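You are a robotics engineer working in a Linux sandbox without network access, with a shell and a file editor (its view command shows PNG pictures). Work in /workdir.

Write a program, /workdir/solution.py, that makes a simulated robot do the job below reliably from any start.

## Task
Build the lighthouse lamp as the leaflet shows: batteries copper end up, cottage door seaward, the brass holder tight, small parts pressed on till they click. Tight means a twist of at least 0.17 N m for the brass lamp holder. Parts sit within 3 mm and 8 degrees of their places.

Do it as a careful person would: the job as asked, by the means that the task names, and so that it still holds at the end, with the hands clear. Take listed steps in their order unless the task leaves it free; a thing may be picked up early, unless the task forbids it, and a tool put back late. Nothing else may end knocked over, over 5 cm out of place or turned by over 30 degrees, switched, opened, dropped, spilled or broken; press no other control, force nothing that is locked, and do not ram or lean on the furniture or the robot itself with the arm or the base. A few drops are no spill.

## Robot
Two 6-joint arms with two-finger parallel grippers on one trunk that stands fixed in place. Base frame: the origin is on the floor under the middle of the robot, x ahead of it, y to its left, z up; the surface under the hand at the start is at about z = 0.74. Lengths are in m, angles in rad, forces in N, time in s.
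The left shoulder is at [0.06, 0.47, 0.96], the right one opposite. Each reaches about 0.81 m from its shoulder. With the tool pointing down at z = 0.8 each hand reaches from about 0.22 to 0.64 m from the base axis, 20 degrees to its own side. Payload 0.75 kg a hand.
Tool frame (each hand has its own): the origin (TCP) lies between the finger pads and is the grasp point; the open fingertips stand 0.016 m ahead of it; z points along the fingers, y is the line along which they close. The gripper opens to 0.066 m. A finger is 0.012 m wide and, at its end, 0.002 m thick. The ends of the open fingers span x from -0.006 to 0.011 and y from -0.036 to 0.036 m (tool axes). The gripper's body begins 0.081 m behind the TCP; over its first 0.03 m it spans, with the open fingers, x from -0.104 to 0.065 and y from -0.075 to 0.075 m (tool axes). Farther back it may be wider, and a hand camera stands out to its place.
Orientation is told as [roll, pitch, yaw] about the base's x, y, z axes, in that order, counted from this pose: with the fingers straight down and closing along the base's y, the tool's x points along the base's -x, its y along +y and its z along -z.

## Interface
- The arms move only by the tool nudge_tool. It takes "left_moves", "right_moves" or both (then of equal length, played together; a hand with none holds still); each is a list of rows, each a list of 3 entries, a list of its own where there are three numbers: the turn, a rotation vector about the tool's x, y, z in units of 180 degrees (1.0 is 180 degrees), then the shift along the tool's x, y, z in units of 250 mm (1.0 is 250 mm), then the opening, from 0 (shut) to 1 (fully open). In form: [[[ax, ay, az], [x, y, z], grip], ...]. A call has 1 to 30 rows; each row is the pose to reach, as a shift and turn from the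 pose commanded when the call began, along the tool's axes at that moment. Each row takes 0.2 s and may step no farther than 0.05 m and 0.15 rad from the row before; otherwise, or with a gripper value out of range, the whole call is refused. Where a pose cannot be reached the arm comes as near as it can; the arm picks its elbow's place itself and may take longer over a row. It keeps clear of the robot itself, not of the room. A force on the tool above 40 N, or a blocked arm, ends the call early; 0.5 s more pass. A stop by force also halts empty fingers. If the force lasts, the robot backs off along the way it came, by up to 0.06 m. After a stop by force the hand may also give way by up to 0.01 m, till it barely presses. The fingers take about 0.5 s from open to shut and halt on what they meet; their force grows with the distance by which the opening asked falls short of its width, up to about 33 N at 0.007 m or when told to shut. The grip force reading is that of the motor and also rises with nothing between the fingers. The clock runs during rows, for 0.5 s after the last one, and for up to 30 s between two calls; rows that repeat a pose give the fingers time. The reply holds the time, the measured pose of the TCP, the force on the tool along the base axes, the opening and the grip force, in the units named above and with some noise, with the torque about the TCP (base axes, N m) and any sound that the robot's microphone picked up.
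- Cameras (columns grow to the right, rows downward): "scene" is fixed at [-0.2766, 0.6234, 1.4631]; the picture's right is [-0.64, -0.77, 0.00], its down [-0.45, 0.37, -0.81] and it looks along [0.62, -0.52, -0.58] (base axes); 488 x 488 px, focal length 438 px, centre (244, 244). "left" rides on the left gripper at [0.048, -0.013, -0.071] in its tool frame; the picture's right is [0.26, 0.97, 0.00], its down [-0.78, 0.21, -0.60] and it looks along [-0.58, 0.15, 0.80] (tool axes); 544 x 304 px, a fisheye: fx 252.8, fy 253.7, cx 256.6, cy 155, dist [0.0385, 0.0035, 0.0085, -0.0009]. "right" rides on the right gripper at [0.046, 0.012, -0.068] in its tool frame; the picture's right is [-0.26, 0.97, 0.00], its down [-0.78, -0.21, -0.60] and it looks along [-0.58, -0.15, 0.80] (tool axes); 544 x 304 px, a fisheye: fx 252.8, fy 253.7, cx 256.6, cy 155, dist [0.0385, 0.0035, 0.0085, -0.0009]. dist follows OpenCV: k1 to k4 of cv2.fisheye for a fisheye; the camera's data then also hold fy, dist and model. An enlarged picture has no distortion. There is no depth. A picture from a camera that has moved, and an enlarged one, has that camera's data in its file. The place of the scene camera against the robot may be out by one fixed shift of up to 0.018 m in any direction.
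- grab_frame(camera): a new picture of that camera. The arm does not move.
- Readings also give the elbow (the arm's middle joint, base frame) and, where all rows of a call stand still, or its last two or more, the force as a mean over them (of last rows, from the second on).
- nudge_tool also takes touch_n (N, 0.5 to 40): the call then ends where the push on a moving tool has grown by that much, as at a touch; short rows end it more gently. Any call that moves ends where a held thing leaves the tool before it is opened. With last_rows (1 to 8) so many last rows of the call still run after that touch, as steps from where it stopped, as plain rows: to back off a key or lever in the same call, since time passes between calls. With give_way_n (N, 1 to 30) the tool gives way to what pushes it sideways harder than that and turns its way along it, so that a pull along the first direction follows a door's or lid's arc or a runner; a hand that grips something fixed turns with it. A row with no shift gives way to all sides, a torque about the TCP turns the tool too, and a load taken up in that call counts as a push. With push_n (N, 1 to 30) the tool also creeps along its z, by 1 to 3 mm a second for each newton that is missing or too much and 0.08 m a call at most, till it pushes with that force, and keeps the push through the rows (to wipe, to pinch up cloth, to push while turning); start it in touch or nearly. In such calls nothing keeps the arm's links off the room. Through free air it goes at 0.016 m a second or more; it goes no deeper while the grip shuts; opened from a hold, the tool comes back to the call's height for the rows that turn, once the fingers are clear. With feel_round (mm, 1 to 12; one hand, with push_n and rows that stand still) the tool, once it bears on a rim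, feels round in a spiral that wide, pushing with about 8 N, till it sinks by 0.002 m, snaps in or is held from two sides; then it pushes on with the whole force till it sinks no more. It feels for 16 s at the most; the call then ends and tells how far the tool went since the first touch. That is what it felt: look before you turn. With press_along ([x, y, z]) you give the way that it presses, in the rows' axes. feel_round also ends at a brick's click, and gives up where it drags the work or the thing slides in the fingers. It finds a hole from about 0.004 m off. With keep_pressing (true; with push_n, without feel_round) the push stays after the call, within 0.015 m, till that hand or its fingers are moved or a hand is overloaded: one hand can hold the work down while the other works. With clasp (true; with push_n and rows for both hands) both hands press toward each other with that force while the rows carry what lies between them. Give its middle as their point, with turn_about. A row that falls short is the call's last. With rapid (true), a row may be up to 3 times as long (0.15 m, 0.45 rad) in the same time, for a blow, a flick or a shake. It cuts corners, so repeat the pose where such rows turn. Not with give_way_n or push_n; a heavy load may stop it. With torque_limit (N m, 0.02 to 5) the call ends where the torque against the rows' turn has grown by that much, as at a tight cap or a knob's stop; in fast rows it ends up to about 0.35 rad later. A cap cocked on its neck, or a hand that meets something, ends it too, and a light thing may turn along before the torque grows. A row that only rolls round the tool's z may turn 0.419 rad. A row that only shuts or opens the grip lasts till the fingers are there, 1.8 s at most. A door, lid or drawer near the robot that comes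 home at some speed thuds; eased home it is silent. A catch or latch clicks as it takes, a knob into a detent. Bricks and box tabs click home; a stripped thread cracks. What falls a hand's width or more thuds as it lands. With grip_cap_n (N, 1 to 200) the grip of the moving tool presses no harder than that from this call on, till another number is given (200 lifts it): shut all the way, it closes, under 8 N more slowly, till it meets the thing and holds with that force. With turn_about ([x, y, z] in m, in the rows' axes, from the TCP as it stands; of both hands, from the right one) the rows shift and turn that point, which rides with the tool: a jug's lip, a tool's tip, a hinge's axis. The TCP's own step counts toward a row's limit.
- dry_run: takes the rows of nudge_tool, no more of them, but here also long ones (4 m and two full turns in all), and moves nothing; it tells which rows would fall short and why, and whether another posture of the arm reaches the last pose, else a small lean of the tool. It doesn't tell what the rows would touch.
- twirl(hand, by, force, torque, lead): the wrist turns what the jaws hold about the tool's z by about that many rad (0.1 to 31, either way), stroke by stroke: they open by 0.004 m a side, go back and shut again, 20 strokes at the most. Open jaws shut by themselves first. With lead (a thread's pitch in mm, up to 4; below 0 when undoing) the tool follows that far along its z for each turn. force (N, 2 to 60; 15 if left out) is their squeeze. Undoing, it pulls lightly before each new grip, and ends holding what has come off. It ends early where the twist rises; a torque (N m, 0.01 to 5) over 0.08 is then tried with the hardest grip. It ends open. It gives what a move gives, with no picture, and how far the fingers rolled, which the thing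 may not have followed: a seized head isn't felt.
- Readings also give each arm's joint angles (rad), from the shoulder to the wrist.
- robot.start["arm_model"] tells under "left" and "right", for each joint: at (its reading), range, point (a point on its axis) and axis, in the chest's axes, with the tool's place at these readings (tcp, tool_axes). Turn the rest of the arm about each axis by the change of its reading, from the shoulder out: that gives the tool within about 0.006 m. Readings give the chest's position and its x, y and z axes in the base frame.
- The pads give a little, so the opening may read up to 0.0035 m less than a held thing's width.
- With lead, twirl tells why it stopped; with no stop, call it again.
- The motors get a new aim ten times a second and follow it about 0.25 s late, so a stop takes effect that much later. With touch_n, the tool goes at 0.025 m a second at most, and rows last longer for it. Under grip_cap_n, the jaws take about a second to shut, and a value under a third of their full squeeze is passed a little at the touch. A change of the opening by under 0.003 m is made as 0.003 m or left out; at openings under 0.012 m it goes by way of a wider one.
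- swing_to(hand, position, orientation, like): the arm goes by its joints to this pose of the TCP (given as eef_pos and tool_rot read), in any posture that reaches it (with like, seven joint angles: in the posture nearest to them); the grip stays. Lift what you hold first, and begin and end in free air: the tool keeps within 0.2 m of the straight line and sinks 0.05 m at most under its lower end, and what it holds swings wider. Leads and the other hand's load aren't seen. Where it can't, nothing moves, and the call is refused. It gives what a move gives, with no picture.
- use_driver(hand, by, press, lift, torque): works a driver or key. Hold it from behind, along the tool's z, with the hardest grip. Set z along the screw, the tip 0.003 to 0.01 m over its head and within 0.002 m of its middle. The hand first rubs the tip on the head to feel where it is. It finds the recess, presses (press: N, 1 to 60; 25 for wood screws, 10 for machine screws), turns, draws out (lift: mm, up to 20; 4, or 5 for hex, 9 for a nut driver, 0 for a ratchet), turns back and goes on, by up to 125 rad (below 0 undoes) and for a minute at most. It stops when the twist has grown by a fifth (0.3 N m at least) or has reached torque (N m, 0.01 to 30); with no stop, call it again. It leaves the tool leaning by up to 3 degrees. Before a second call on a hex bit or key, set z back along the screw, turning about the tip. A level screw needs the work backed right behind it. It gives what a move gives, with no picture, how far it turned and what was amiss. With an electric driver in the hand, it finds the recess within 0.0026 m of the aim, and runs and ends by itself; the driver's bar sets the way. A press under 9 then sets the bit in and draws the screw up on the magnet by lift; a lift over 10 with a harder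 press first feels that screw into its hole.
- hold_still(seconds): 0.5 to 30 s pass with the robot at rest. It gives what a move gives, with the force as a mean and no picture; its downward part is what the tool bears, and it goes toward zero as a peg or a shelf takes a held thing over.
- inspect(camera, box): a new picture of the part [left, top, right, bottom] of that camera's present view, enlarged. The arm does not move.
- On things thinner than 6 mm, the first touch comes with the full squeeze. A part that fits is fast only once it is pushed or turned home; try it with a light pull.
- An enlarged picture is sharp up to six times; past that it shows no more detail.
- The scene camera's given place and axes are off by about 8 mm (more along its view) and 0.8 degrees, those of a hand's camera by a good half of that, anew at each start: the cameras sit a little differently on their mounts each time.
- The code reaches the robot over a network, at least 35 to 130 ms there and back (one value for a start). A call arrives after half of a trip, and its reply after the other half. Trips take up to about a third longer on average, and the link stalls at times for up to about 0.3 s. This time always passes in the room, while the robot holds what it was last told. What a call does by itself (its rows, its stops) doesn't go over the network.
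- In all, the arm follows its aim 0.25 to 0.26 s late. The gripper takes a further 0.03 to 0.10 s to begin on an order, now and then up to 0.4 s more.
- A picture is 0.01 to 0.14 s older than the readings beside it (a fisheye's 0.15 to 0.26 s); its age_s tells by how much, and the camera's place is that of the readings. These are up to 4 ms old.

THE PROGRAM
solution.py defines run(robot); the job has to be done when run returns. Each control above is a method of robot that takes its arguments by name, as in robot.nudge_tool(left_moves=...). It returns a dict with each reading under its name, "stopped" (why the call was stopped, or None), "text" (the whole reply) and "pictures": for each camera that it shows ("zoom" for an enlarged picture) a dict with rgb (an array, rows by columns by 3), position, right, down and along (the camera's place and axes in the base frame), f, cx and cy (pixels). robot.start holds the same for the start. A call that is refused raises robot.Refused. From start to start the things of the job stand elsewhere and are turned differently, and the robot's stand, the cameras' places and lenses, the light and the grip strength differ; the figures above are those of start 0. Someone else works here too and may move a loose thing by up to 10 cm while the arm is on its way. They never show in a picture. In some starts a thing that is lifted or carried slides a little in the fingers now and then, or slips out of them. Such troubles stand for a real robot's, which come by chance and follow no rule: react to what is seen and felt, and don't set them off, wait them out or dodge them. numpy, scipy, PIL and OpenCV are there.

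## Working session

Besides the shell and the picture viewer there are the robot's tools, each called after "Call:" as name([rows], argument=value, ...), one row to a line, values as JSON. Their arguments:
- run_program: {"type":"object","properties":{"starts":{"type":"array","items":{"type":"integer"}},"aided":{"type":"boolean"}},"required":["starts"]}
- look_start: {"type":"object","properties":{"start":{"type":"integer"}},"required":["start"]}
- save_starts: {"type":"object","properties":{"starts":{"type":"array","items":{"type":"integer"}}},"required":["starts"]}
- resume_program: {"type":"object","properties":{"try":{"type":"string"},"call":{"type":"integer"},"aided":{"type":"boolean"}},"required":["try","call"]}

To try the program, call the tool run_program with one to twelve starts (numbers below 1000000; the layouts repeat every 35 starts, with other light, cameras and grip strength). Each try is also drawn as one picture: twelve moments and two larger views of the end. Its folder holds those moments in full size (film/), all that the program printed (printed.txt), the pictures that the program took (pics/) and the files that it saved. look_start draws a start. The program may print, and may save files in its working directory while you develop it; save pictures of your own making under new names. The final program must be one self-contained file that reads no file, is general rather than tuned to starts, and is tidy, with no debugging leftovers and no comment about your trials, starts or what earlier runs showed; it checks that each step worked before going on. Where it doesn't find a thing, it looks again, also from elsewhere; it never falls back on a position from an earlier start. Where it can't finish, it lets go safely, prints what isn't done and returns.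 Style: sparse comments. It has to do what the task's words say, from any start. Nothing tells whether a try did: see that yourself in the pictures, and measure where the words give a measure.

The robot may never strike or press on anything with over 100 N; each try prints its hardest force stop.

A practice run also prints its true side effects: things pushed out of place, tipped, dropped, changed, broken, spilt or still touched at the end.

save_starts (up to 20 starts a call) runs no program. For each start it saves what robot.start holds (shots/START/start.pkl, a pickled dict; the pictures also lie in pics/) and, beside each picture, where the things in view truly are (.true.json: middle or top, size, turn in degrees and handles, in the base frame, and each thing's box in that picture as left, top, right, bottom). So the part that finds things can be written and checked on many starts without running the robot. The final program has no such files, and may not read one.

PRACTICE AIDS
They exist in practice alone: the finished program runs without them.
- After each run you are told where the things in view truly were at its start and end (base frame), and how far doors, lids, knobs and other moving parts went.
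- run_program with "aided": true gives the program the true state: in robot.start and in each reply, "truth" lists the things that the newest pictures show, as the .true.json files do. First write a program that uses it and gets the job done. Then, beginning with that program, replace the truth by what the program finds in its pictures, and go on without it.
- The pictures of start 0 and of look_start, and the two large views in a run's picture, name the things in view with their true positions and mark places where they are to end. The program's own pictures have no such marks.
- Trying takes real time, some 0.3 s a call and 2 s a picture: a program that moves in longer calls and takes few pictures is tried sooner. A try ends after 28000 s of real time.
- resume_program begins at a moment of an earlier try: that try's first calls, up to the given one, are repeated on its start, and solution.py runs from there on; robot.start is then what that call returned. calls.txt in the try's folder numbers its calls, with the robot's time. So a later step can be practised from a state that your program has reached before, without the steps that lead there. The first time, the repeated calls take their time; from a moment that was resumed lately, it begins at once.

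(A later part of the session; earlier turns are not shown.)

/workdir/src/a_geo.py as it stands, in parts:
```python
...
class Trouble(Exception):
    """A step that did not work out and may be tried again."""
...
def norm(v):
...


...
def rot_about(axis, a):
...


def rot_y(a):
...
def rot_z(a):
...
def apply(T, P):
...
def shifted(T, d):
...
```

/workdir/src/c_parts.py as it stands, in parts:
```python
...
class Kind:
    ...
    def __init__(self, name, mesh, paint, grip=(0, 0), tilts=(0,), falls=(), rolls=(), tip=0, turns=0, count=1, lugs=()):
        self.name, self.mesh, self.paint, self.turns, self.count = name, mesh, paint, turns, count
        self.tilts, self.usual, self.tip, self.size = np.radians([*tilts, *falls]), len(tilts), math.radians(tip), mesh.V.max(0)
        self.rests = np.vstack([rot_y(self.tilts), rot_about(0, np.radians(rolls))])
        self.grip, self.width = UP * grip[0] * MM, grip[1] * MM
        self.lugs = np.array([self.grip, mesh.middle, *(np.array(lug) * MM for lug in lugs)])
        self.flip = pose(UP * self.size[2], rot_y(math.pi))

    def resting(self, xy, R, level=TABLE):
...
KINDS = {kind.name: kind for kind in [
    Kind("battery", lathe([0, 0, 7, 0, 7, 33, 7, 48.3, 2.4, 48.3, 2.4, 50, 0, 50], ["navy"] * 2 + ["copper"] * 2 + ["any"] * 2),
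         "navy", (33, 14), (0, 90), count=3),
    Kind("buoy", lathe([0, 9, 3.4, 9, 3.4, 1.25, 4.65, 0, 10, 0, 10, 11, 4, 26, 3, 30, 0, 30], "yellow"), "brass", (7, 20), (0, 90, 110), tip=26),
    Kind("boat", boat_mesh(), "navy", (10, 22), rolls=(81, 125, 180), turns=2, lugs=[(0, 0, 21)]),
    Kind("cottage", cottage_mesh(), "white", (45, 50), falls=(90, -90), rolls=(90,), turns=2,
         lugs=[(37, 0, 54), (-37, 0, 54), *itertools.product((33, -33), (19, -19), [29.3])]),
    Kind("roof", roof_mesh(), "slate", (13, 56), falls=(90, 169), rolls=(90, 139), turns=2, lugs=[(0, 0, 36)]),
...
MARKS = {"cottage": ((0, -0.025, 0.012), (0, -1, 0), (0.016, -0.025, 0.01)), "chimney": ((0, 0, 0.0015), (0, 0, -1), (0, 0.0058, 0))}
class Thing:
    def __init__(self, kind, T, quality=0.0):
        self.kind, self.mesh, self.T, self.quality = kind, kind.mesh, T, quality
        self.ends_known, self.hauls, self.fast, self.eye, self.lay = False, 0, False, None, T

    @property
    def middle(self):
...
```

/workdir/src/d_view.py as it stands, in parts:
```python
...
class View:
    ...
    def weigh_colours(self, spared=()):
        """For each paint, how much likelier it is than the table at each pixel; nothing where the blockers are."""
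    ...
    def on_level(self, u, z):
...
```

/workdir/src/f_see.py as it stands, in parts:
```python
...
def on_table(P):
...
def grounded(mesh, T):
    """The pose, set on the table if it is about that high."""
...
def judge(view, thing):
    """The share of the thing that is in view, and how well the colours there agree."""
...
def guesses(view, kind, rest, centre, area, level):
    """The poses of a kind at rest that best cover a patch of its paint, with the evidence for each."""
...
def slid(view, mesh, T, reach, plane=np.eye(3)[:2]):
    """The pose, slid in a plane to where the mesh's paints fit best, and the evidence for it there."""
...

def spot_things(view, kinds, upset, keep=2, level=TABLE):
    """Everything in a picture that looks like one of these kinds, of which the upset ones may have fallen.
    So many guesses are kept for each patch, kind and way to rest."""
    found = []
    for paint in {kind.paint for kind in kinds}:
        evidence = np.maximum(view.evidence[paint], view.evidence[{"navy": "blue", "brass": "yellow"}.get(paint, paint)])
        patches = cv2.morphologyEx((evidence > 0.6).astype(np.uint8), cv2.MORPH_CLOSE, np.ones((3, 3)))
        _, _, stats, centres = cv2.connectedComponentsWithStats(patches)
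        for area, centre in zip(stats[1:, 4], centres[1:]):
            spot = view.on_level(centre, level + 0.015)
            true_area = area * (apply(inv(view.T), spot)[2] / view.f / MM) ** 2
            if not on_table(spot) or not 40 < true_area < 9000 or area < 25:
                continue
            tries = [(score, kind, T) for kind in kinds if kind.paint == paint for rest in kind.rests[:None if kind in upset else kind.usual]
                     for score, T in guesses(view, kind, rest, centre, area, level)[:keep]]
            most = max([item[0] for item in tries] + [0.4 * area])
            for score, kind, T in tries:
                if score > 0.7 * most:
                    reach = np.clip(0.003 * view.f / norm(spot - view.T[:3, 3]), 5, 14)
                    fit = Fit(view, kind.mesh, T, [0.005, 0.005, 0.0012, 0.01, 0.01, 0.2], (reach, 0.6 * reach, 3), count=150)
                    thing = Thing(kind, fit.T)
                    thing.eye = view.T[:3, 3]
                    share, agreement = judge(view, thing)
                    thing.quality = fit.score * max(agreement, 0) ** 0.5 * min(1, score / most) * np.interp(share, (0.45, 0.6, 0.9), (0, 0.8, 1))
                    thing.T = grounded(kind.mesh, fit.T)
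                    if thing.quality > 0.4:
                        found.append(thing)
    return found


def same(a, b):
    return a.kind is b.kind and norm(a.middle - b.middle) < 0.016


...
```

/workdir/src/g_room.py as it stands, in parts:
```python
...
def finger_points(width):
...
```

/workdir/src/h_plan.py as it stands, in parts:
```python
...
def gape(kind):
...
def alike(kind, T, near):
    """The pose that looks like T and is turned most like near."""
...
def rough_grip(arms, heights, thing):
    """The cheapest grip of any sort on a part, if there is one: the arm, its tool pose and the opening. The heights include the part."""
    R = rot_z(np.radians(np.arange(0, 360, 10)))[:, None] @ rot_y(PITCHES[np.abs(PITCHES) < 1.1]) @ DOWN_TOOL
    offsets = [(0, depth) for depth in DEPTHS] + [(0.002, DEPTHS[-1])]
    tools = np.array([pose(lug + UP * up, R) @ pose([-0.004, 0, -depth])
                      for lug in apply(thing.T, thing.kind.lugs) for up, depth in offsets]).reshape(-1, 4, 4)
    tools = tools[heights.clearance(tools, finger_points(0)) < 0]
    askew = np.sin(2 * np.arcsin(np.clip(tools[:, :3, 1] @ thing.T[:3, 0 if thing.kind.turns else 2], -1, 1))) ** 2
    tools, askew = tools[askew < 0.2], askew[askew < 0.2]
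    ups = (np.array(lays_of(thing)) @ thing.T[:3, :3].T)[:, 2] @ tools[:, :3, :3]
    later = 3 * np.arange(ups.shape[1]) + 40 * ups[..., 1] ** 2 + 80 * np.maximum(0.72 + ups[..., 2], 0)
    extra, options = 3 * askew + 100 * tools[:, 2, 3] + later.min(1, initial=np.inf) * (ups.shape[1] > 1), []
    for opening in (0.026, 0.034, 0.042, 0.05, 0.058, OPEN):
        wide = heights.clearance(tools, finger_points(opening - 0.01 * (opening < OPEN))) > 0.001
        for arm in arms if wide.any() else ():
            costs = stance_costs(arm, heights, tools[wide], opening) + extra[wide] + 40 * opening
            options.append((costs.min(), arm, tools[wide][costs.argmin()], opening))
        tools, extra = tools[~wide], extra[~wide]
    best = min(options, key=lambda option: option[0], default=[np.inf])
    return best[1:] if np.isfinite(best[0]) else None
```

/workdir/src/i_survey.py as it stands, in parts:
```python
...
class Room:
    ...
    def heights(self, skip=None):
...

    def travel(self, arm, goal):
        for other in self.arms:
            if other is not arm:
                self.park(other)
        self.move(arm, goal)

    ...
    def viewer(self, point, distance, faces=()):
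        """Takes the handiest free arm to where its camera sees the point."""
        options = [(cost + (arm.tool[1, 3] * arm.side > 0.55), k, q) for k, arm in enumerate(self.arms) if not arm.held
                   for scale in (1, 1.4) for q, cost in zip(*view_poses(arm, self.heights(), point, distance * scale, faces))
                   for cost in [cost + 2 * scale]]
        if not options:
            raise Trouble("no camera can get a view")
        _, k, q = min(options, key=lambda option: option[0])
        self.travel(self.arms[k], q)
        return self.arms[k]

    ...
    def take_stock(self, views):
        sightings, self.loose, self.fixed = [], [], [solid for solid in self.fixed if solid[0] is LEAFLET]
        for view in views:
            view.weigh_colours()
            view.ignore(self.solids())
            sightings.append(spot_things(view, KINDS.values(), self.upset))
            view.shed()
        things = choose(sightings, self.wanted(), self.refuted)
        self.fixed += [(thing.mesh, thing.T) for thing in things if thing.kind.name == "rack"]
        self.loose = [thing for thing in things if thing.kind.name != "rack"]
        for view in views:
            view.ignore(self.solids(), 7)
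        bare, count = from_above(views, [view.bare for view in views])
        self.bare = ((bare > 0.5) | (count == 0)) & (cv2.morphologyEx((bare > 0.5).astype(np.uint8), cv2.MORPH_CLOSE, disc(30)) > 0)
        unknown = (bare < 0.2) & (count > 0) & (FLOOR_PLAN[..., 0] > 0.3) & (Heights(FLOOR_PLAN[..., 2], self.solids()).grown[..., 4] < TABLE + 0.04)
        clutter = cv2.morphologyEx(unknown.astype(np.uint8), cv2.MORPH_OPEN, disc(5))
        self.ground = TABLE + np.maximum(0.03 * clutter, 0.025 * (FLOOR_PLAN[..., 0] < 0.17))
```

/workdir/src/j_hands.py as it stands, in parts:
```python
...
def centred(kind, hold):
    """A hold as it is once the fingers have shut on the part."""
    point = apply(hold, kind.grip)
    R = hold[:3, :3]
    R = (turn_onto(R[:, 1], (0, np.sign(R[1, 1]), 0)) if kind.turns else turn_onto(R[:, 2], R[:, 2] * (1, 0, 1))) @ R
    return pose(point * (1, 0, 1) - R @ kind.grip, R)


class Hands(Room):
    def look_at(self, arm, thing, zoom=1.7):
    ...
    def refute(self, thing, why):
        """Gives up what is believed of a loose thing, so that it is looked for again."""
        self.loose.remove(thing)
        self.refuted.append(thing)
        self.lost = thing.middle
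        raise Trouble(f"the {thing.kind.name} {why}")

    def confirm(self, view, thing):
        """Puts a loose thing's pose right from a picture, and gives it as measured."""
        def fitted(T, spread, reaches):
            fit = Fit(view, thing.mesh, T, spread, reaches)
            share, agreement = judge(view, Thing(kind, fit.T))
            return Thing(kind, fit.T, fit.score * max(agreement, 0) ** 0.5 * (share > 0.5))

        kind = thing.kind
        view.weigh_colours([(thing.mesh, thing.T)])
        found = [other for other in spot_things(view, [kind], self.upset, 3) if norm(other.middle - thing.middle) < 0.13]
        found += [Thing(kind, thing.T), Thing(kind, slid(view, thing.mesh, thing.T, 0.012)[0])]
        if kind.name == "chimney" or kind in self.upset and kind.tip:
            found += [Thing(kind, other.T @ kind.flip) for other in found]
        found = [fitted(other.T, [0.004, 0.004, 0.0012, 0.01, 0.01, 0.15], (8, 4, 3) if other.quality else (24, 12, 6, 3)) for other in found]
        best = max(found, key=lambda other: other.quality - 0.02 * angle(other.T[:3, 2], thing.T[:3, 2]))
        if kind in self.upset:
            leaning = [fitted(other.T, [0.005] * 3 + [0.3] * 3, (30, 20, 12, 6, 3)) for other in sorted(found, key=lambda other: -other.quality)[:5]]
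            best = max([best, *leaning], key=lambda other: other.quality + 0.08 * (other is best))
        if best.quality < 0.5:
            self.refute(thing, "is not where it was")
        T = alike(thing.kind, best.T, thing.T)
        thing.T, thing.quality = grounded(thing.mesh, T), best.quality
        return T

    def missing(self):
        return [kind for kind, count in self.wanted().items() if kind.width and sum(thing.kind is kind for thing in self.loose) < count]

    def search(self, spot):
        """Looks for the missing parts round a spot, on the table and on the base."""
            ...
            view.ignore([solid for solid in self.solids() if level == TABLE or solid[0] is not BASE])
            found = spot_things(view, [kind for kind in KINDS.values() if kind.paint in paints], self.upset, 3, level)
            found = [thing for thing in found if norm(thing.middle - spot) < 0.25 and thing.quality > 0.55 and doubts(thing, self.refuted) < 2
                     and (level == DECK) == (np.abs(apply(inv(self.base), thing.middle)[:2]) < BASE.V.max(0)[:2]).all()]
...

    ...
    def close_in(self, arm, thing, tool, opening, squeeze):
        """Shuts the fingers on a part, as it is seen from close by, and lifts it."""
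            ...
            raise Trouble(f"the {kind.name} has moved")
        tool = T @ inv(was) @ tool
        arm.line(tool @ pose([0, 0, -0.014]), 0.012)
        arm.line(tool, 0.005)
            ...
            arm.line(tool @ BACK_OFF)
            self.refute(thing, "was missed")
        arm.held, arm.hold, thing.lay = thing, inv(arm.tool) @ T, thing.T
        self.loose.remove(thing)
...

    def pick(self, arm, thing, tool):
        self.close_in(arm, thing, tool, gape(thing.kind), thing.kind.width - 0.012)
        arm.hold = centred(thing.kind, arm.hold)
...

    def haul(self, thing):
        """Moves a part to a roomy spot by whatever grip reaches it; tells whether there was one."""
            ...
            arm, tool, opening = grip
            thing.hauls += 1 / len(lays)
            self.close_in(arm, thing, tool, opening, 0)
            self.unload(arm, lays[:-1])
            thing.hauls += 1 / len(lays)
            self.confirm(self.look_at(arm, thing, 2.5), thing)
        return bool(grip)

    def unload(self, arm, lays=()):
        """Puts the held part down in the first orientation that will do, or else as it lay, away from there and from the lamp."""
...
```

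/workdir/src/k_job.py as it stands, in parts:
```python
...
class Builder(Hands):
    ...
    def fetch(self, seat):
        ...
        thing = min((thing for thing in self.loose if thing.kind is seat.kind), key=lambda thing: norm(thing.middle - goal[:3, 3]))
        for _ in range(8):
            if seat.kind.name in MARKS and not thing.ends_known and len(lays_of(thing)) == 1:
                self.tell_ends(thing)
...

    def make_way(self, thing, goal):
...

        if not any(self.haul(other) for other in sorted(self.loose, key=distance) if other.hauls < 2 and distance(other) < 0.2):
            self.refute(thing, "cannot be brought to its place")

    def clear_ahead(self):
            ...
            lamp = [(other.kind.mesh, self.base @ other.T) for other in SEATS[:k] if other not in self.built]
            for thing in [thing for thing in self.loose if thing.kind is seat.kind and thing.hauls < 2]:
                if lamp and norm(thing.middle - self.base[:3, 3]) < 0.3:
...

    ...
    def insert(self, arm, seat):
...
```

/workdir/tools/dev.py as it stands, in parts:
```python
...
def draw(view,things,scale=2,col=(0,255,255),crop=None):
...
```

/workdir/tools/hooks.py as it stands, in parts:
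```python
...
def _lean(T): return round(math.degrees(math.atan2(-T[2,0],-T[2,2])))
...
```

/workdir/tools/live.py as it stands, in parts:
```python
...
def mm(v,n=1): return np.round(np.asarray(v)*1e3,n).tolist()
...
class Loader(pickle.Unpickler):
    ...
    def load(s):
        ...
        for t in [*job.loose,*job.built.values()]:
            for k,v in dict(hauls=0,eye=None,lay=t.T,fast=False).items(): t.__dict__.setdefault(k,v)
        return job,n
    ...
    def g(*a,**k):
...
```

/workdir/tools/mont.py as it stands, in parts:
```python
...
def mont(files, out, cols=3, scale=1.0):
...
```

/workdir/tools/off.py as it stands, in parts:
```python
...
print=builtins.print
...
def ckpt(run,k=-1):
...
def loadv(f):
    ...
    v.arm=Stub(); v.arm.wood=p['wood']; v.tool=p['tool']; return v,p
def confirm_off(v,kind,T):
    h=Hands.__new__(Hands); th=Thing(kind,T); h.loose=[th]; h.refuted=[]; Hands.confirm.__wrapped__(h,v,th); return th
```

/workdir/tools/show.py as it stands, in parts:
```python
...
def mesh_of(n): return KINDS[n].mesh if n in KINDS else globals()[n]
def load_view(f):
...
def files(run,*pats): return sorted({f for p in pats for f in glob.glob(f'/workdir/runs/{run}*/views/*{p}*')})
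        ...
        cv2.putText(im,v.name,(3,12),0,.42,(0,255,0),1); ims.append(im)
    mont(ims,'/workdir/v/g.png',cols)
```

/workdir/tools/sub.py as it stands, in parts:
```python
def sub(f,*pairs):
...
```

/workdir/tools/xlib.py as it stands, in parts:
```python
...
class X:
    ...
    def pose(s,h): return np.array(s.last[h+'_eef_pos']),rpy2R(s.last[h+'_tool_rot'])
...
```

```bash
cd /workdir && echo 0 > tools/slip.txt && cp -r src src_044 && python3 - <<'E'
import sys; sys.path.insert(0,'tools')
from sub import sub
sub('h_plan.py',"    tools, askew = tools[askew < 0.2], askew[askew < 0.2]\n","    square = (askew < 0.2) | (not thing.kind.turns and thing.kind.width < 0.025)\n    tools, askew = tools[square], askew[square]\n")
E
cat > exp/why_buoy2.py <<'E'
import sys; sys.path.insert(0,'/workdir/tools')
from off import *
for s in (27,30,33):
  for k in (0,3):
    job=ckpt(f'044_start{s}',k)
    th=[t for t in job.loose if t.kind.name=='buoy'][0]
    if s==27: th.T=shifted(th.T,np.array([.663,-.168,th.middle[2]])-th.middle)
    r=live._rough(job.arms,job.heights(),th)
    print(s,k,r and (r[0].hand,'lean',live._lean(r[1]),'closing',(r[1][:3,1]@th.T[:3,:3]).round(2),'at',mm(apply(inv(th.T)@r[1],[.004,0,.0161]),0),'tip z',mm(apply(r[1],finger_points(r[2]))[:,2].min()-TABLE),r[2]))
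E
python3 exp/why_buoy2.py; cat tools/sub.py; cat exp/stock.py | head -40
```

```text
27 0 ('right', 'lean', 30, 'closing', array([ 0.34, -0.12, -0.93]), 'at', [1.0, 2.0, 15.0], 'tip z', 4.4, 0.05)
27 3 ('right', 'lean', 30, 'closing', array([ 0.34, -0.12, -0.93]), 'at', [1.0, 2.0, 15.0], 'tip z', 4.4, 0.05)
30 0 ('right', 'lean', -30, 'closing', array([ 0.15, -0.9 , -0.4 ]), 'at', [0.0, -1.0, 9.0], 'tip z', 7.1, 0.042)
30 3 ('right', 'lean', 30, 'closing', array([-0.25,  0.7 ,  0.67]), 'at', [2.0, -1.0, 9.0], 'tip z', 5.2, 0.042)
33 0 ('right', 'lean', 30, 'closing', array([ 0.34, -0.07, -0.94]), 'at', [1.0, 2.0, 15.0], 'tip z', 4.4, 0.05)
33 3 ('right', 'lean', 30, 'closing', array([ 0.34, -0.07, -0.94]), 'at', [1.0, 2.0, 15.0], 'tip z', 4.4, 0.05)
def sub(f,*pairs):
    f='/workdir/src/'+f if '/' not in f else f; s=open(f).read()
    for a,b in zip(pairs[::2],pairs[1::2]):
        if isinstance(a,tuple):
            i=s.index(a[0]); j=s.index(a[1],i+1) if a[1] else len(s); s=s[:i]+b+s[j:]
        else:
            assert s.count(a)==1,(f,a,s.count(a)); s=s.replace(a,b)
    open(f,'w').write(s)
"""stock.py RUN [kind]: sightings in the saved survey views"""
import sys; sys.path.insert(0,'/workdir/tools')
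from off import *
def survey_views(run,job):
    fs=sorted(glob.glob(f'/workdir/runs/{run}*/views/*survey*')); first=os.path.basename(fs[0])[:4]; out=[]
    for f in fs:
        if not os.path.basename(f).startswith(first): continue
        p=pickle.load(open(f,'rb')); v=View(dict(rgb=cv2.imdecode(p['png'],1),f=p['f'],cx=p['c'][0]+.5,cy=p['c'][1]+.5),p['T'])
        v.arm=job.arms[p['hand']=='right']; v.width,v.read=p['width'],p['read']; out.append(v.arm.aim(v))
    return out
if __name__=='__main__':
    job=ckpt(sys.argv[1],0); views=survey_views(sys.argv[1],job); job.loose=[]; job.fixed=job.fixed[:1]
    P=np.array([float(v) for v in sys.argv[3:6]])
    for k,v in enumerate(views):
        v.weigh_colours(); v.ignore(job.solids())
        found=spot_things(v,KINDS.values(),()); u=v.pixel(P)
        print(k,u.round() if v.inside(u) else '',bool(v.inside(u) and v.free[int(u[1]),int(u[0])]),[(mm(t.middle,0),round(math.degrees(t.tilt)),round(t.quality,2)) for t in found if t.kind.name==sys.argv[2]]); v.shed()
```

```bash
cd /workdir && python3 - <<'E'
import sys; sys.path.insert(0,'/workdir/tools')
from show import *
fs=[f for f in files('044_start28','refitcottage') if int(f.split('/')[-1][:4])>390][:6]+[f for f in files('044_start31','refitring47') if int(f.split('/')[-1][:4])>1170]+[f for f in files('044_start31','refitcottage') if int(f.split('/')[-1][:4]) in range(100,900)][:4]
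ims=[]
for f in fs:
    v=load_view(f); im=draw(v,[(mesh_of(n),T) for n,T in v.things],1); k=375/max(im.shape); im=cv2.resize(im,None,fx=k,fy=k,interpolation=cv2.INTER_AREA)
    cv2.putText(im,f.split('/')[3][-2:]+' '+v.name,(3,12),0,.42,(0,255,0),1); ims.append(im)
mont(ims,'/workdir/v/g.png',4)
E
grep -E "cottage" runs/044_start31/log.txt | cut -c1-170 | head -50
```

```text
98 FOUND 19 chimney:0.99 buoy:0.98 dome:0.95 ring 55:0.90 ring 59:0.92 roof:0.97 cottage:0.93 boat:0.90 bulb:0.90 ring 43:0.90 finial:0.92 ring 47:0.88 holder:0.89 batter
117 HAUL cottage [641.0, 83.0, 770.0] 1 ('left', 'lean', 45, 'closing', array([-0.18, -0.98, -0.01]), 'at', [-42.0, 1.0, 49.0], 0.066) 0.7s
120   TROUBLE in confirm : the cottage is not where it was
120 PRINT Setback: the cottage is not where it was.
126   SOUGHT [('cottage', [645.0, 85.0, 765.0], 90, np.float64(0.57))] missing []
154 HAUL cottage [645.0, 85.0, 765.0] 90 ('left', 'lean', 45, 'closing', array([-0.18,  0.  ,  0.98]), 'at', [-40.0, 12.0, 28.0], 0.066) 0.8s
157   refit cottage 0.66 [2.5, -3.8, 1.8] [0.3, -2.7, 1.3] up [-0.04  1.    0.03]
163   UNLOAD cottage w 48.8
170   TROUBLE in confirm : the cottage is not where it was
170 PRINT Setback: the cottage is not where it was.
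176   SOUGHT [('cottage', [368.0, 255.0, 769.0], 0, np.float64(0.76))] missing []
365   refit cottage 0.99 [-0.9, 1.5, 0.7] [-0.0, -0.5, 0.0] up [ 0. -0.  1.]
367   refit cottage 0.86 [2.2, -0.6, 0.3] [-0.2, 0.3, -0.2] up [-0.  0.  1.]
367 PLAN cottage [369.0, 256.0, 769.0] 0 left lean 7 halt ([326.0, -40.0], 0) 0.6s
370   refit cottage 0.9 [-1.8, -0.8, 1.0] [0.1, 0.0, 0.1] up [-0.  0.  1.]
377 TOSSED cottage row 7 [343.0, -15.0, 824.0]
453   SOUGHT [('cottage', [397.0, 44.0, 770.0], 1, np.float64(0.47))] missing ['finial']
455   TROUBLE in confirm : the cottage is not where it was
455   TROUBLE in advance : the cottage is not where it was
455 PRINT Setback: the cottage is not where it was.
531   SOUGHT [('cottage', [392.0, 35.0, 774.0], 90, np.float64(0.81))] missing ['finial']
531 PLAN cottage [392.0, 35.0, 774.0] 90 NONE 0.0s
531 HAUL cottage [392.0, 35.0, 774.0] 90 ('left', 'lean', 45, 'closing', array([-0.03,  0.01, -1.  ]), 'at', [7.0, -7.0, 29.0], 0.066) 1.3s
534   refit cottage 1.0 [-0.4, -0.4, 0.3] [0.5, 10.9, 0.5] up [-0.22  0.98  0.  ]
541   UNLOAD cottage w 52.2
548   refit cottage 1.0 [-1.0, 4.2, -0.9] [-0.2, 0.0, -2.0] up [-1. -0.  0.]
550   refit cottage 0.89 [-0.0, -3.5, -0.3] [0.3, 0.1, 0.1] up [-1.  0. -0.]
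550 PLAN cottage [417.0, 474.0, 779.0] 90 left lean -38 halt ([360.0, -32.0], 0) 6.3s
552   refit cottage 0.98 [0.7, 2.8, -0.6] [-0.2, 0.0, -0.1] up [-1. -0. -0.]
559 TOSSED cottage row 4 [476.0, 364.0, 874.0]
633   SOUGHT [('finial', [364.0, 33.0, 747.0], 90, np.float64(0.96)), ('cottage', [530.0, -750.0, 780.0], 91, np.float64(0.52))] missing []
635   TROUBLE in confirm : the cottage is not where it was
635   TROUBLE in advance : the cottage is not where it was
635 PRINT Setback: the cottage is not where it was.
709   SOUGHT [('cottage', [476.0, -731.0, 779.0], 90, np.float64(0.51))] missing []
711   refit cottage 0.5 [37.0, -28.1, -1.4] [1.1, 0.7, -0.5] up [ 1.   -0.02  0.  ]
713   TROUBLE in confirm : the cottage is not where it was
713   TROUBLE in advance : the cottage is not where it was
713 PRINT Setback: the cottage is not where it was.
790   SOUGHT [('cottage', [556.0, 433.0, 770.0], 1, np.float64(0.5))] missing ['ring 59']
793   TROUBLE in confirm : the cottage is not where it was
793   TROUBLE in advance : the cottage is not where it was
793 PRINT Setback: the cottage is not where it was.
866   SOUGHT [('ring 59', [620.0, 440.0, 754.0], 0, np.float64(0.66)), ('cottage', [540.0, 429.0, 766.0], 88, np.float64(0.62))] missing []
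866 PLAN cottage [540.0, 429.0, 766.0] 88 NONE 0.0s
866 HAUL cottage [540.0, 429.0, 766.0] 88 ('left', 'lean', 45, 'closing', array([-0.03, -0.04,  1.  ]), 'at', [30.0, -20.0, 29.0], 0.066) 0.7s
869   refit cottage 0.99 [7.1, 6.0, -3.9] [13.7, -15.8, 0.1] up [-0.01  0.92  0.4 ]
869   TROUBLE in advance : the cottage has moved
869 PRINT Setback: the cottage has moved.
871 PLAN cottage [546.0, 434.0, 775.0] 67 NONE 0.0s
```

View /workdir/v/g.png

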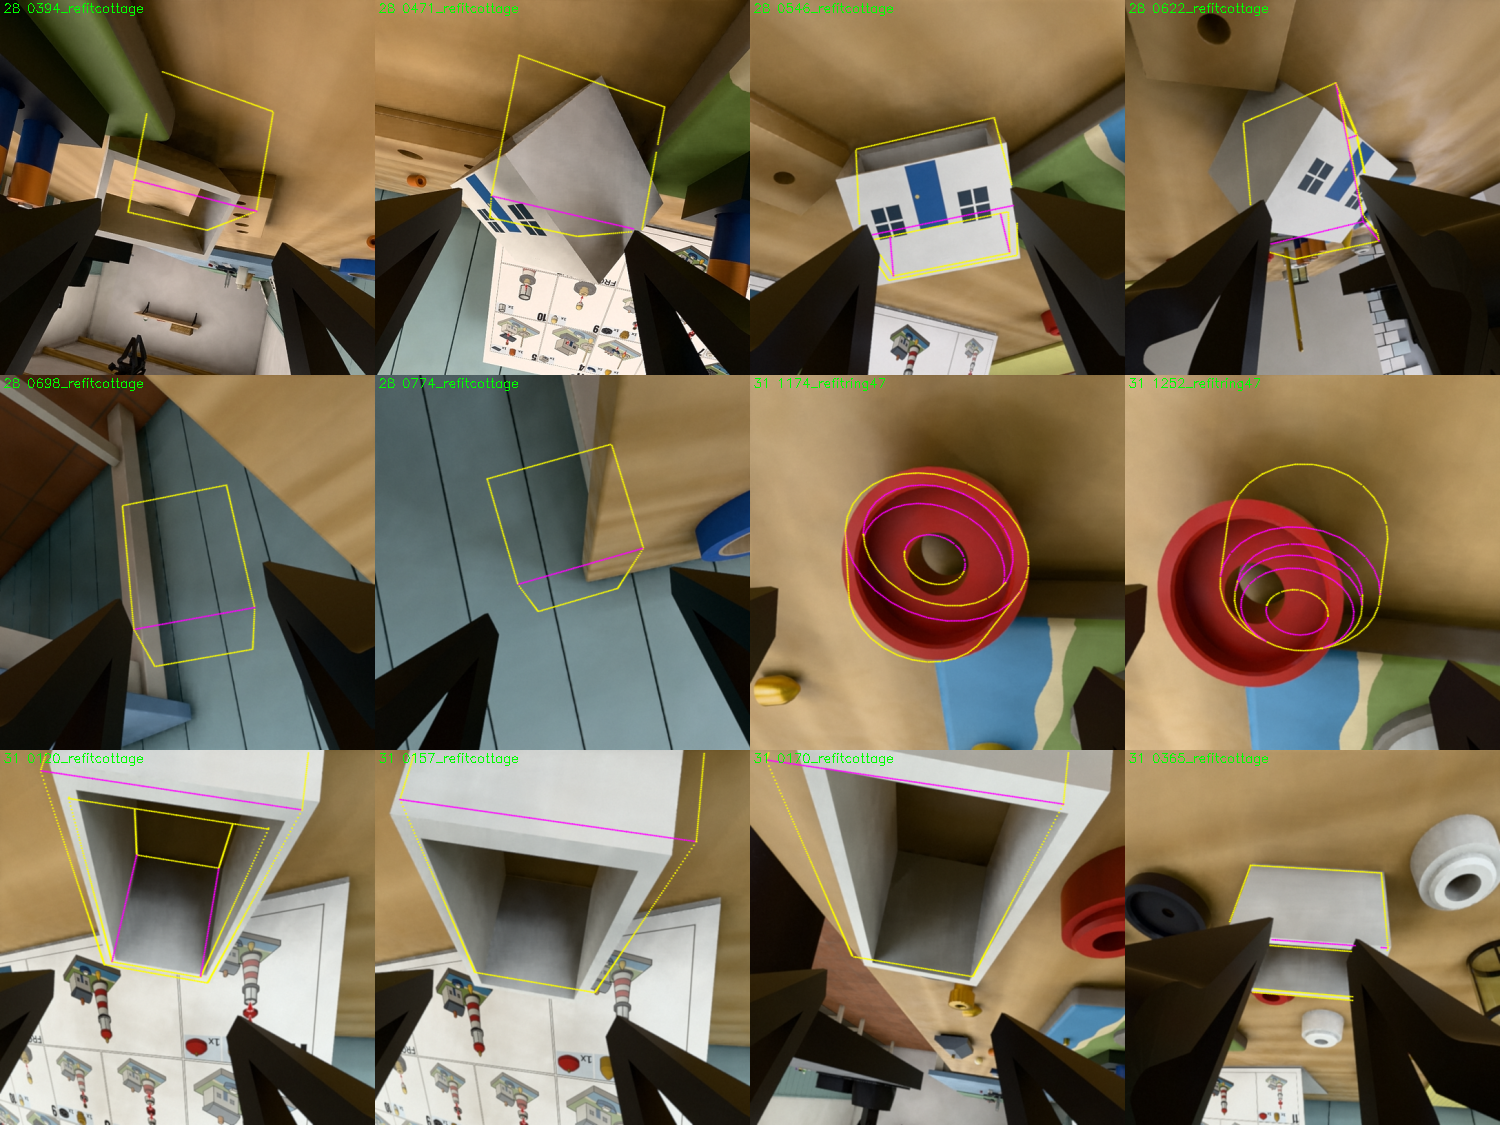

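```bash
cd /workdir && cat tools/drop.py tools/drop.txt tools/drops.py; cat src/a_geo.py | sed -n 1,108p
```

```text
import os
os.environ['OMP_NUM_THREADS']=os.environ['OPENBLAS_NUM_THREADS']='1'
import sys; sys.path.insert(0,'/workdir/tools')
from live import *
import traceback, resource
cv2.setNumThreads(1)
NAMES=open('/workdir/tools/drop.txt').read().strip().split(',')
def toss(job,arm,rng):
    th=arm.held; H=job.heights()
    for k in range(200):
        mid=apply(arm.tool@arm.hold,th.mesh.middle); spot=min(job.free_spots(th.kind),key=lambda s:norm(s-mid)+rng.uniform(0,.15)+.5*(s[0]<.3))
        R=rot_z(rng.uniform(-3,3))@rot(np.r_[rng.normal(0,.7,2),0])@arm.tool[:3,:3]
        T=pose(spot+UP*rng.uniform(.06,.1),R); q=arm.inverse(T)
        if R[2,2]<-.3 and arm.room(q)>.05 and H.round_arm(arm,q)>.015 and angle((T@arm.hold)[:3,2],UP)>(1.0 if k<120 else .6): break
    job.travel(arm,q); o=arm.opening; arm.fingers(OPEN); arm.line(T@BACK_OFF); arm.fingers(o)
    log('TOSSED',th.kind.name,mm(T[:3,3],0),'tilt',round(math.degrees(angle((T@arm.hold)[:3,2],UP)))); job.unsure=True
def run(robot):
    REC[0]=rb=Rec(robot); t=time.time()
    try:
        job=restore(robot.start) if robot.start['time']>1 else Builder(rb)
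        if job.base is None: job.survey()
        rng=np.random.default_rng(int(abs(job.base[0,3])*1e6))
        for name in rng.permutation(NAMES):
            seat=next(s for s in SEATS if s.kind.name==name); got=[]
            if not job.persist(3,lambda:toss(job,job.fetch(seat),rng)): log('RESULT',name,'not tossed'); continue
            n=REC[0].n; job.sweeps=5
            ok=job.persist(6,lambda:got.append(job.fetch(seat)))
            log('RESULT',name,ok,REC[0].n-n,'calls')
            if ok:
                a=got[0]; keep(job.check_hold(a),'final '+name,[(a.held.mesh,a.held.T)]); th=a.held; th.hauls=0
                job.persist(1,lambda:job.unload(a,[np.eye(3)]))
            elif job.missing():
                for k in job.missing(): k.count-=1
            job.persist(2,lambda:None); job.upset.clear(); checkpoint(job,name)
            if time.time()-t>3600: break
        job.withdraw(); log('END',round(time.time()-t),'s real',round(time.process_time()),'s cpu',resource.getrusage(0).ru_maxrss//1024,'MB')
    except Exception: log(traceback.format_exc()[-1200:])
boat,cottage,roof,ring 59,ring 51,ring 43,gallery,holder,glass,dome,finial
import sys,glob,re
for d in sorted(glob.glob(f'/workdir/runs/{sys.argv[1]}*')):
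    print('==',d[-11:]); cur=None
    for l in open(d+'/log.txt'):
        w=l.split(); t=' '.join(w[1:])
        if t.startswith('TOSSED'): cur=[w[0]]
        elif t.startswith('RESULT'): print(' ',t[7:],'|',' '.join(cur or [])[:int(sys.argv[2]) if sys.argv[2:] else 300]); cur=None
        elif t.startswith(('END','Traceback')) or 'Error' in t: print(' ',t[:200])
        elif cur is None:
            if t.startswith('PRINT'): print('    (pre)',w[0],t[15:])
        elif t.startswith('SOUGHT'): cur.append('S'+str(re.findall(r'\], (\d+), (?:np.float64\()?([\d.]+)',t)).replace("'",'').replace(' ',''))
        elif t.startswith('PLAN'):
            m=re.search(r'\] (\d+) (?:NONE|\w+ lean (-?\d+) halt (None|\(.*\], (\d+)\)))',t); cur.append(f"P{m[1]}>"+('x' if m[2] is None else m[4] or 'G'))
        elif t.startswith('HAUL'): cur.append('H' if 'None' not in t else 'H-')
        elif t.startswith('PRINT'): cur.append('!'+w[0]+':'+' '.join(w[-3:]))
"""Builds the lighthouse lamp of the leaflet with two soft arms, guided by their hand cameras."""
import contextlib
import functools
import itertools
import math
import re

import cv2
import numpy as np
from scipy.optimize import least_squares
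from scipy.spatial.transform import Rotation
from scipy.stats import theilslopes

TABLE = 0.74
DECK = TABLE + 0.022
UP = np.array([0.0, 0.0, 1.0])
DOWN_TOOL = np.diag([-1.0, 1.0, -1.0])
MM = 0.001


class Trouble(Exception):
    """A step that did not work out and may be tried again."""


# ---------------------------------------------------------------- geometry

def norm(v):
    return float(np.linalg.norm(v))


def unit(v):
    return np.asarray(v, float) / max(norm(v), 1e-12)


def rot(v):
    return cv2.Rodrigues(np.asarray(v, float))[0]


def rotvec(R):
    return Rotation.from_matrix(R).as_rotvec()


def rot_about(axis, a):
    R, i, j = np.zeros(np.shape(a) + (3, 3)), (axis + 1) % 3, (axis + 2) % 3
    R[..., axis, axis] = 1
    R[..., i, i] = R[..., j, j] = np.cos(a)
    R[..., j, i], R[..., i, j] = np.sin(a), -np.sin(a)
    return R


def rot_y(a):
    return rot_about(1, a)


def rot_z(a):
    return rot_about(2, a)


def angle(a, b):
    return math.acos(np.clip(unit(a) @ unit(b), -1, 1))


def turn_onto(a, b):
    """The shortest turn that takes direction a to direction b."""
    return rot(unit(np.cross(a, b)) * angle(a, b))


def pose(p=(0, 0, 0), R=np.eye(3)):
    T = np.zeros(np.broadcast_shapes(np.shape(p)[:-1], np.shape(R)[:-2]) + (4, 4))
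    T[..., :3, 3], T[..., :3, :3], T[..., 3, 3] = p, R, 1
    return T


def spin(a):
    return pose(R=rot_z(a))


def inv(T):
    R = np.swapaxes(T[..., :3, :3], -1, -2)
    return pose(-(R @ T[..., :3, 3:])[..., 0], R)


def apply(T, P):
    return np.asarray(P, float) @ T[:3, :3].T + T[:3, 3]


def shifted(T, d):
    return pose(T[..., :3, 3] + d, T[..., :3, :3])


def moved(T, step):
    """T shifted by step[:3] and turned about its own origin by step[3:]."""
    return pose(T[:3, 3] + step[:3], rot(step[3:]) @ rot(rotvec(T[:3, :3])))


def gap(A, B):
    """The step that takes pose B to pose A."""
    return np.concatenate([A[:3, 3] - B[:3, 3], rotvec(A[:3, :3] @ B[:3, :3].T)])


def between(A, B, count):
    return np.array([moved(B, gap(A, B) * k / count) for k in reversed(range(count))])


def yaw_of(T):
    return math.atan2(T[1, 0], T[0, 0])
```

```bash
cd /workdir && cat > exp/share.py <<'E'
import sys; sys.path.insert(0,'/workdir/tools')
from off import *
for n in ('0120','0157','0170'):
    v,p=loadv(glob.glob(f'/workdir/runs/044_start31/views/{n}_refitcottage*')[0]); kind=KINDS['cottage']; T=p['things'][0][1]
    v.weigh_colours([(kind.mesh,T)])
    if n!='0120': T=kind.resting(apply(T,kind.mesh.middle),rot_z(math.atan2(T[1,0],T[0,0])))
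    for T0 in (T,slid(v,kind.mesh,T,.012)[0]):
        f=Fit(v,kind.mesh,T0,[0.004, 0.004, 0.0012, 0.01, 0.01, 0.15],(24,12,6,3)); print(n,round(f.score,2),f.count,judge(v,Thing(kind,f.T)),mm(gap(f.T,T)[:3]))
E
python3 exp/share.py
```

```text
0120 0.79 423 (np.float64(0.463768115942029), np.float64(1.0)) [-0.7, 2.8, -0.2]
0120 0.79 422 (np.float64(0.463768115942029), np.float64(1.0)) [-0.7, 2.8, -0.2]
0157 0.56 310 (np.float64(0.5878378378378378), np.float64(0.8889145533243815)) [-4.1, 0.2, 0.3]
0157 0.41 219 (np.float64(0.643598615916955), np.float64(0.8646722501211793)) [-0.9, -2.4, -1.0]
0170 0.36 187 (np.float64(0.5397923875432526), np.float64(0.4811160278320312)) [3.3, 0.8, -2.9]
0170 0.41 216 (np.float64(0.4809688581314879), np.float64(0.5589757919311523)) [10.0, 2.0, -2.0]
```

```bash
cd /workdir && python3 - <<'E'
import sys; sys.path.insert(0,'tools')
from sub import sub
sub('c_parts.py',
"""        self.rests = np.vstack([rot_y(self.tilts), rot_about(0, np.radians(rolls))])
""","""        self.rests = np.vstack([rot_y(self.tilts), rot_about(0, np.radians(rolls))])
        self.leans = [rot_y(tilt) @ rot_z(turn) for tilt in np.radians(np.arange(20, 180, 20))
                      for turn in np.linspace(0, math.pi, math.ceil(7 * math.sin(tilt)) if turns else 1, endpoint=False)]
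""",
"        self.ends_known, self.hauls, self.fast, self.eye, self.lay = False, 0, False, None, T\n",
"        self.examined = self.ends_known = self.fast = False\n        self.hauls_left, self.misses, self.eye, self.lay = 5, 0, None, T\n")
sub('f_see.py',
('def spot_things(','def same('),
'''def spot_things(view, rests, keep=2, level=TABLE, leaning=False):
    """Everything in a picture that looks like one of these kinds, in one of the orientations given for it.
    So many guesses are kept for each patch and orientation. Leaning things may be well off these orientations."""
    found = []
    spread = [0.005, 0.005, 0.003, 0.25, 0.25, 0.25] if leaning else [0.005, 0.005, 0.0012, 0.01, 0.01, 0.2]
    for paint in {kind.paint for kind in rests}:
        evidence = np.maximum(view.evidence[paint], view.evidence[{"navy": "blue", "brass": "yellow"}.get(paint, paint)])
        patches = cv2.morphologyEx((evidence > 0.6).astype(np.uint8), cv2.MORPH_CLOSE, np.ones((3, 3)))
        _, _, stats, centres = cv2.connectedComponentsWithStats(patches)
        for area, centre in zip(stats[1:, 4], centres[1:]):
            spot = view.on_level(centre, level + 0.015)
            true_area = area * (apply(inv(view.T), spot)[2] / view.f / MM) ** 2
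            if not on_table(spot) or not 40 < true_area < 9000 or area < 25:
                continue
            tries = [(score, kind, T) for kind in rests if kind.paint == paint for rest in rests[kind]
                     for score, T in guesses(view, kind, rest, centre, area, level)[:keep]]
            most = max([item[0] for item in tries] + [0.4 * area])
            reach = np.clip(0.003 * view.f / norm(spot - view.T[:3, 3]), 5, 14)
            for score, kind, T in sorted(tries, key=lambda item: -item[0])[:40]:
                if score > 0.7 * most:
                    fit = Fit(view, kind.mesh, T, spread, (2 * reach, reach) * leaning + (reach, 0.6 * reach, 3), count=150)
                    thing = Thing(kind, fit.T)
                    thing.eye = view.T[:3, 3]
                    share, agreement = judge(view, thing)
                    thing.quality = fit.score * max(agreement, 0) ** 0.5 * min(1, score / most) * np.interp(share, (0.45, 0.6, 0.9), (0, 0.8, 1))
                    thing.T, thing.quality = grounded(kind.mesh, fit.T), thing.quality - 0.1 * leaning
                    if thing.quality > 0.4:
                        found.append(thing)
    return found


''')
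sub('i_survey.py',
"spot_things(view, KINDS.values(), self.upset)","spot_things(view, self.rests(KINDS.values()))",
"    def travel(self, arm, goal):",
'''    def rests(self, kinds):
        """The ways in which these kinds may lie; those that have gone missing once may have fallen."""
        return {kind: kind.rests[:None if kind in self.upset else kind.usual] for kind in kinds}

    def travel(self, arm, goal):''',
"for scale in (1, 1.4) for","for scale in (1, 1.4, 2) for")
sub('h_plan.py',
"100 * tools[:, 2, 3]","5 * tools[:, 2, 3] / thing.mesh.radius")
sub('c_parts.py',
"lugs=[(37, 0, 54), (-37, 0, 54), *itertools.product((33, -33), (19, -19), [29.3])]",
"lugs=[*itertools.product((37, -37), [0], (4.6, 54)), *itertools.product((33, -33), (19, -19), [29.3])]")
sub('j_hands.py',
('    point = apply(hold, kind.grip)','    return pose(point'),
"    point, R = apply(hold, kind.grip), rot_y(math.atan2(hold[0, 2], hold[2, 2])) @ rot_z(math.pi * (hold[1, 1] < 0))\n",
"        self.refuted.append(thing)\n","        self.refuted += [thing] * (thing.quality < 0.8)\n",
"** 0.5 * (share > 0.5))","** 0.5 * (share > 0.5 or fit.count > 250))",
"spot_things(view, [kind], self.upset, 3) if","spot_things(view, self.rests([kind]), 3) if",
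("            leaning = [fitted","    def missing("),
'''            found = sorted(found, key=lambda other: -other.quality)[:5] + spot_things(view, {kind: kind.leans}, leaning=True)
            leaning = [fitted(other.T, [0.005] * 3 + [0.3] * 3, (30, 20, 12, 6, 3)) for other in found if norm(other.middle - thing.middle) < 0.13]
            best = max([best, *leaning], key=lambda other: other.quality + 0.08 * (other is best))
        thing.quality, thing.examined = best.quality, True
        if best.quality < 0.5:
            self.refute(thing, "is not where it was")
        T = alike(thing.kind, best.T, thing.T)
        thing.T = grounded(thing.mesh, T)
        return T

    def examine(self, thing):
        self.confirm(self.look_at(self.viewer(thing.middle, 0.2), thing, 2.5), thing)

''',
"            found = spot_things(view, [kind for kind in KINDS.values() if kind.paint in paints], self.upset, 3, level)\n",
"            found = spot_things(view, self.rests(kind for kind in KINDS.values() if kind.paint in paints), 3, level)\n"
"            found += spot_things(view, {kind: kind.leans for kind in self.missing()}, 2, level, True)\n",
"        tool = T @ inv(was) @ tool\n","        tool = shifted(T @ inv(was) @ tool, -UP * 0.0012 * thing.misses)\n",
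'''            self.refute(thing, "was missed")
''','''            thing.misses += 1
            if thing.misses > 2 or thing.quality < 0.7:
                self.refute(thing, "is missed")
            raise Trouble(f"the {kind.name} was missed")
''',
"arm.held, arm.hold, thing.lay = thing, inv(arm.tool) @ T, thing.T","arm.held, arm.hold, thing.lay, thing.misses = thing, inv(arm.tool) @ T, thing.T, 0",
"        self.close_in(arm, thing, tool, gape(thing.kind)","        thing.T = tool @ centred(thing.kind, inv(tool) @ thing.T)\n        self.close_in(arm, thing, tool, gape(thing.kind)",
("            thing.hauls += 1 / len(lays)\n            self.close_in","            self.confirm(self.look_at(arm, thing, 2.5), thing)\n        return bool"),
'''            thing.hauls_left -= 1
            self.close_in(arm, thing, tool, opening, 0)
            self.unload(arm, lays[:-1])
            thing.hauls_left *= len(lays) > 1
''')
sub('k_job.py',
"        for _ in range(8):\n            if seat.kind.name in MARKS","        if seat.kind in self.upset and not thing.examined:\n            self.examine(thing)\n        for _ in range(8):\n            if seat.kind.name in MARKS",
"        if not any(self.haul(other) for other in sorted(self.loose, key=distance) if other.hauls < 2 and","        if not thing.examined:\n            self.examine(thing)\n        elif not any(self.haul(other) for other in sorted(self.loose, key=distance) if other.hauls_left and",
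"thing.hauls < 2]","thing.hauls_left]")
sub('/workdir/tools/live.py',"dict(hauls=0,eye=None,","dict(hauls_left=5,misses=0,examined=False,eye=None,")
sub('/workdir/tools/drop.py',"th.hauls=0","th.hauls_left=5")
sub('/workdir/tools/off.py',"h.refuted=[];","h.refuted=[]; h.upset={kind} if upset else set();","def confirm_off(v,kind,T):","def confirm_off(v,kind,T,upset=True):")
E
python3 tools/build.py /tmp/x.py; cat > exp/lean.py <<'E'
import sys; sys.path.insert(0,'/workdir/tools')
from off import *
from dev import draw,mont
ims=[]
for run,n in [('28','0394'),('28','0471'),('28','0546'),('28','0622'),('28','0698'),('31','1174'),('31','1252'),('31','0120'),('31','0157'),('31','0170'),('31','0455'),('31','0793')]:
    f=glob.glob(f'/workdir/runs/044_start{run}/views/{n}_refit*')[0]; v,p=loadv(f); name,T=p['things'][0]; kind=KINDS[name]; t=time.time()
    try: th=confirm_off(v,kind,T); r=f'{th.quality:.2f} {th.T[2,:3].round(2)} {mm(th.middle,0)}'; T=th.T
    except Trouble as e: r='refuted'
    print(run,n,r,round(time.time()-t,1))
    im=draw(v,[(kind.mesh,T)],1); k=375/max(im.shape); im=cv2.resize(im,None,fx=k,fy=k,interpolation=cv2.INTER_AREA); cv2.putText(im,run+' '+n+' '+r[:5],(3,12),0,.42,(0,255,0),1); ims.append(im)
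mont(ims,'/workdir/v/g.png',4)
E
python3 exp/lean.py; python3 exp/why_buoy2.py
```

```text
never used turn_onto
1980 lines, longest 157
27 0 ('right', 'lean', -23, 'closing', array([-0.33,  0.29,  0.9 ]), 'at', [3.0, 1.0, 16.0], 'tip z', 2.8, 0.05)
27 3 ('right', 'lean', -38, 'closing', array([-0.14,  0.92,  0.37]), 'at', [3.0, 1.0, 14.0], 'tip z', 2.1, 0.042)
30 0 ('right', 'lean', -30, 'closing', array([ 0.15, -0.9 , -0.4 ]), 'at', [2.0, -1.0, 10.0], 'tip z', 5.1, 0.042)
30 3 ('right', 'lean', 30, 'closing', array([-0.25,  0.7 ,  0.67]), 'at', [2.0, -1.0, 17.0], 'tip z', 2.4, 0.05)
33 0 ('right', 'lean', 30, 'closing', array([ 0.34, -0.07, -0.94]), 'at', [3.0, 2.0, 16.0], 'tip z', 2.4, 0.05)
33 3 ('right', 'lean', -30, 'closing', array([-0.33, -0.27,  0.9 ]), 'at', [3.0, 2.0, 17.0], 'tip z', 2.4, 0.05)Traceback (most recent call last):
  File "/workdir/exp/lean.py", line 7, in <module>
    try: th=confirm_off(v,kind,T); r=f'{th.quality:.2f} {th.T[2,:3].round(2)} {mm(th.middle,0)}'; T=th.T
            ~~~~~~~~~~~^^^^^^^^^^
  File "/workdir/tools/off.py", line 30, in confirm_off
    h=Hands.__new__(Hands); th=Thing(kind,T); h.loose=[th]; h.refuted=[]; h.upset={kind} if upset else set(); Hands.confirm.__wrapped__(h,v,th); return th
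                                                                                                              ~~~~~~~~~~~~~~~~~~~~~~~~~^^^^^^^^
  File "/workdir/src/j_hands.py", line 43, in confirm
    self.refute(thing, "is not where it was")
    ~~~~~~~~~~~^^^^^^^^^^^^^^^^^^^^^^^^^^^^^^
  File "/workdir/src/j_hands.py", line 18, in refute
    self.refuted += [thing] * (thing.quality < 0.8)
                    ~~~~~~~~^~~~~~~~~~~~~~~~~~~~~~~
TypeError: can't multiply sequence by non-int of type 'numpy.bool'
```

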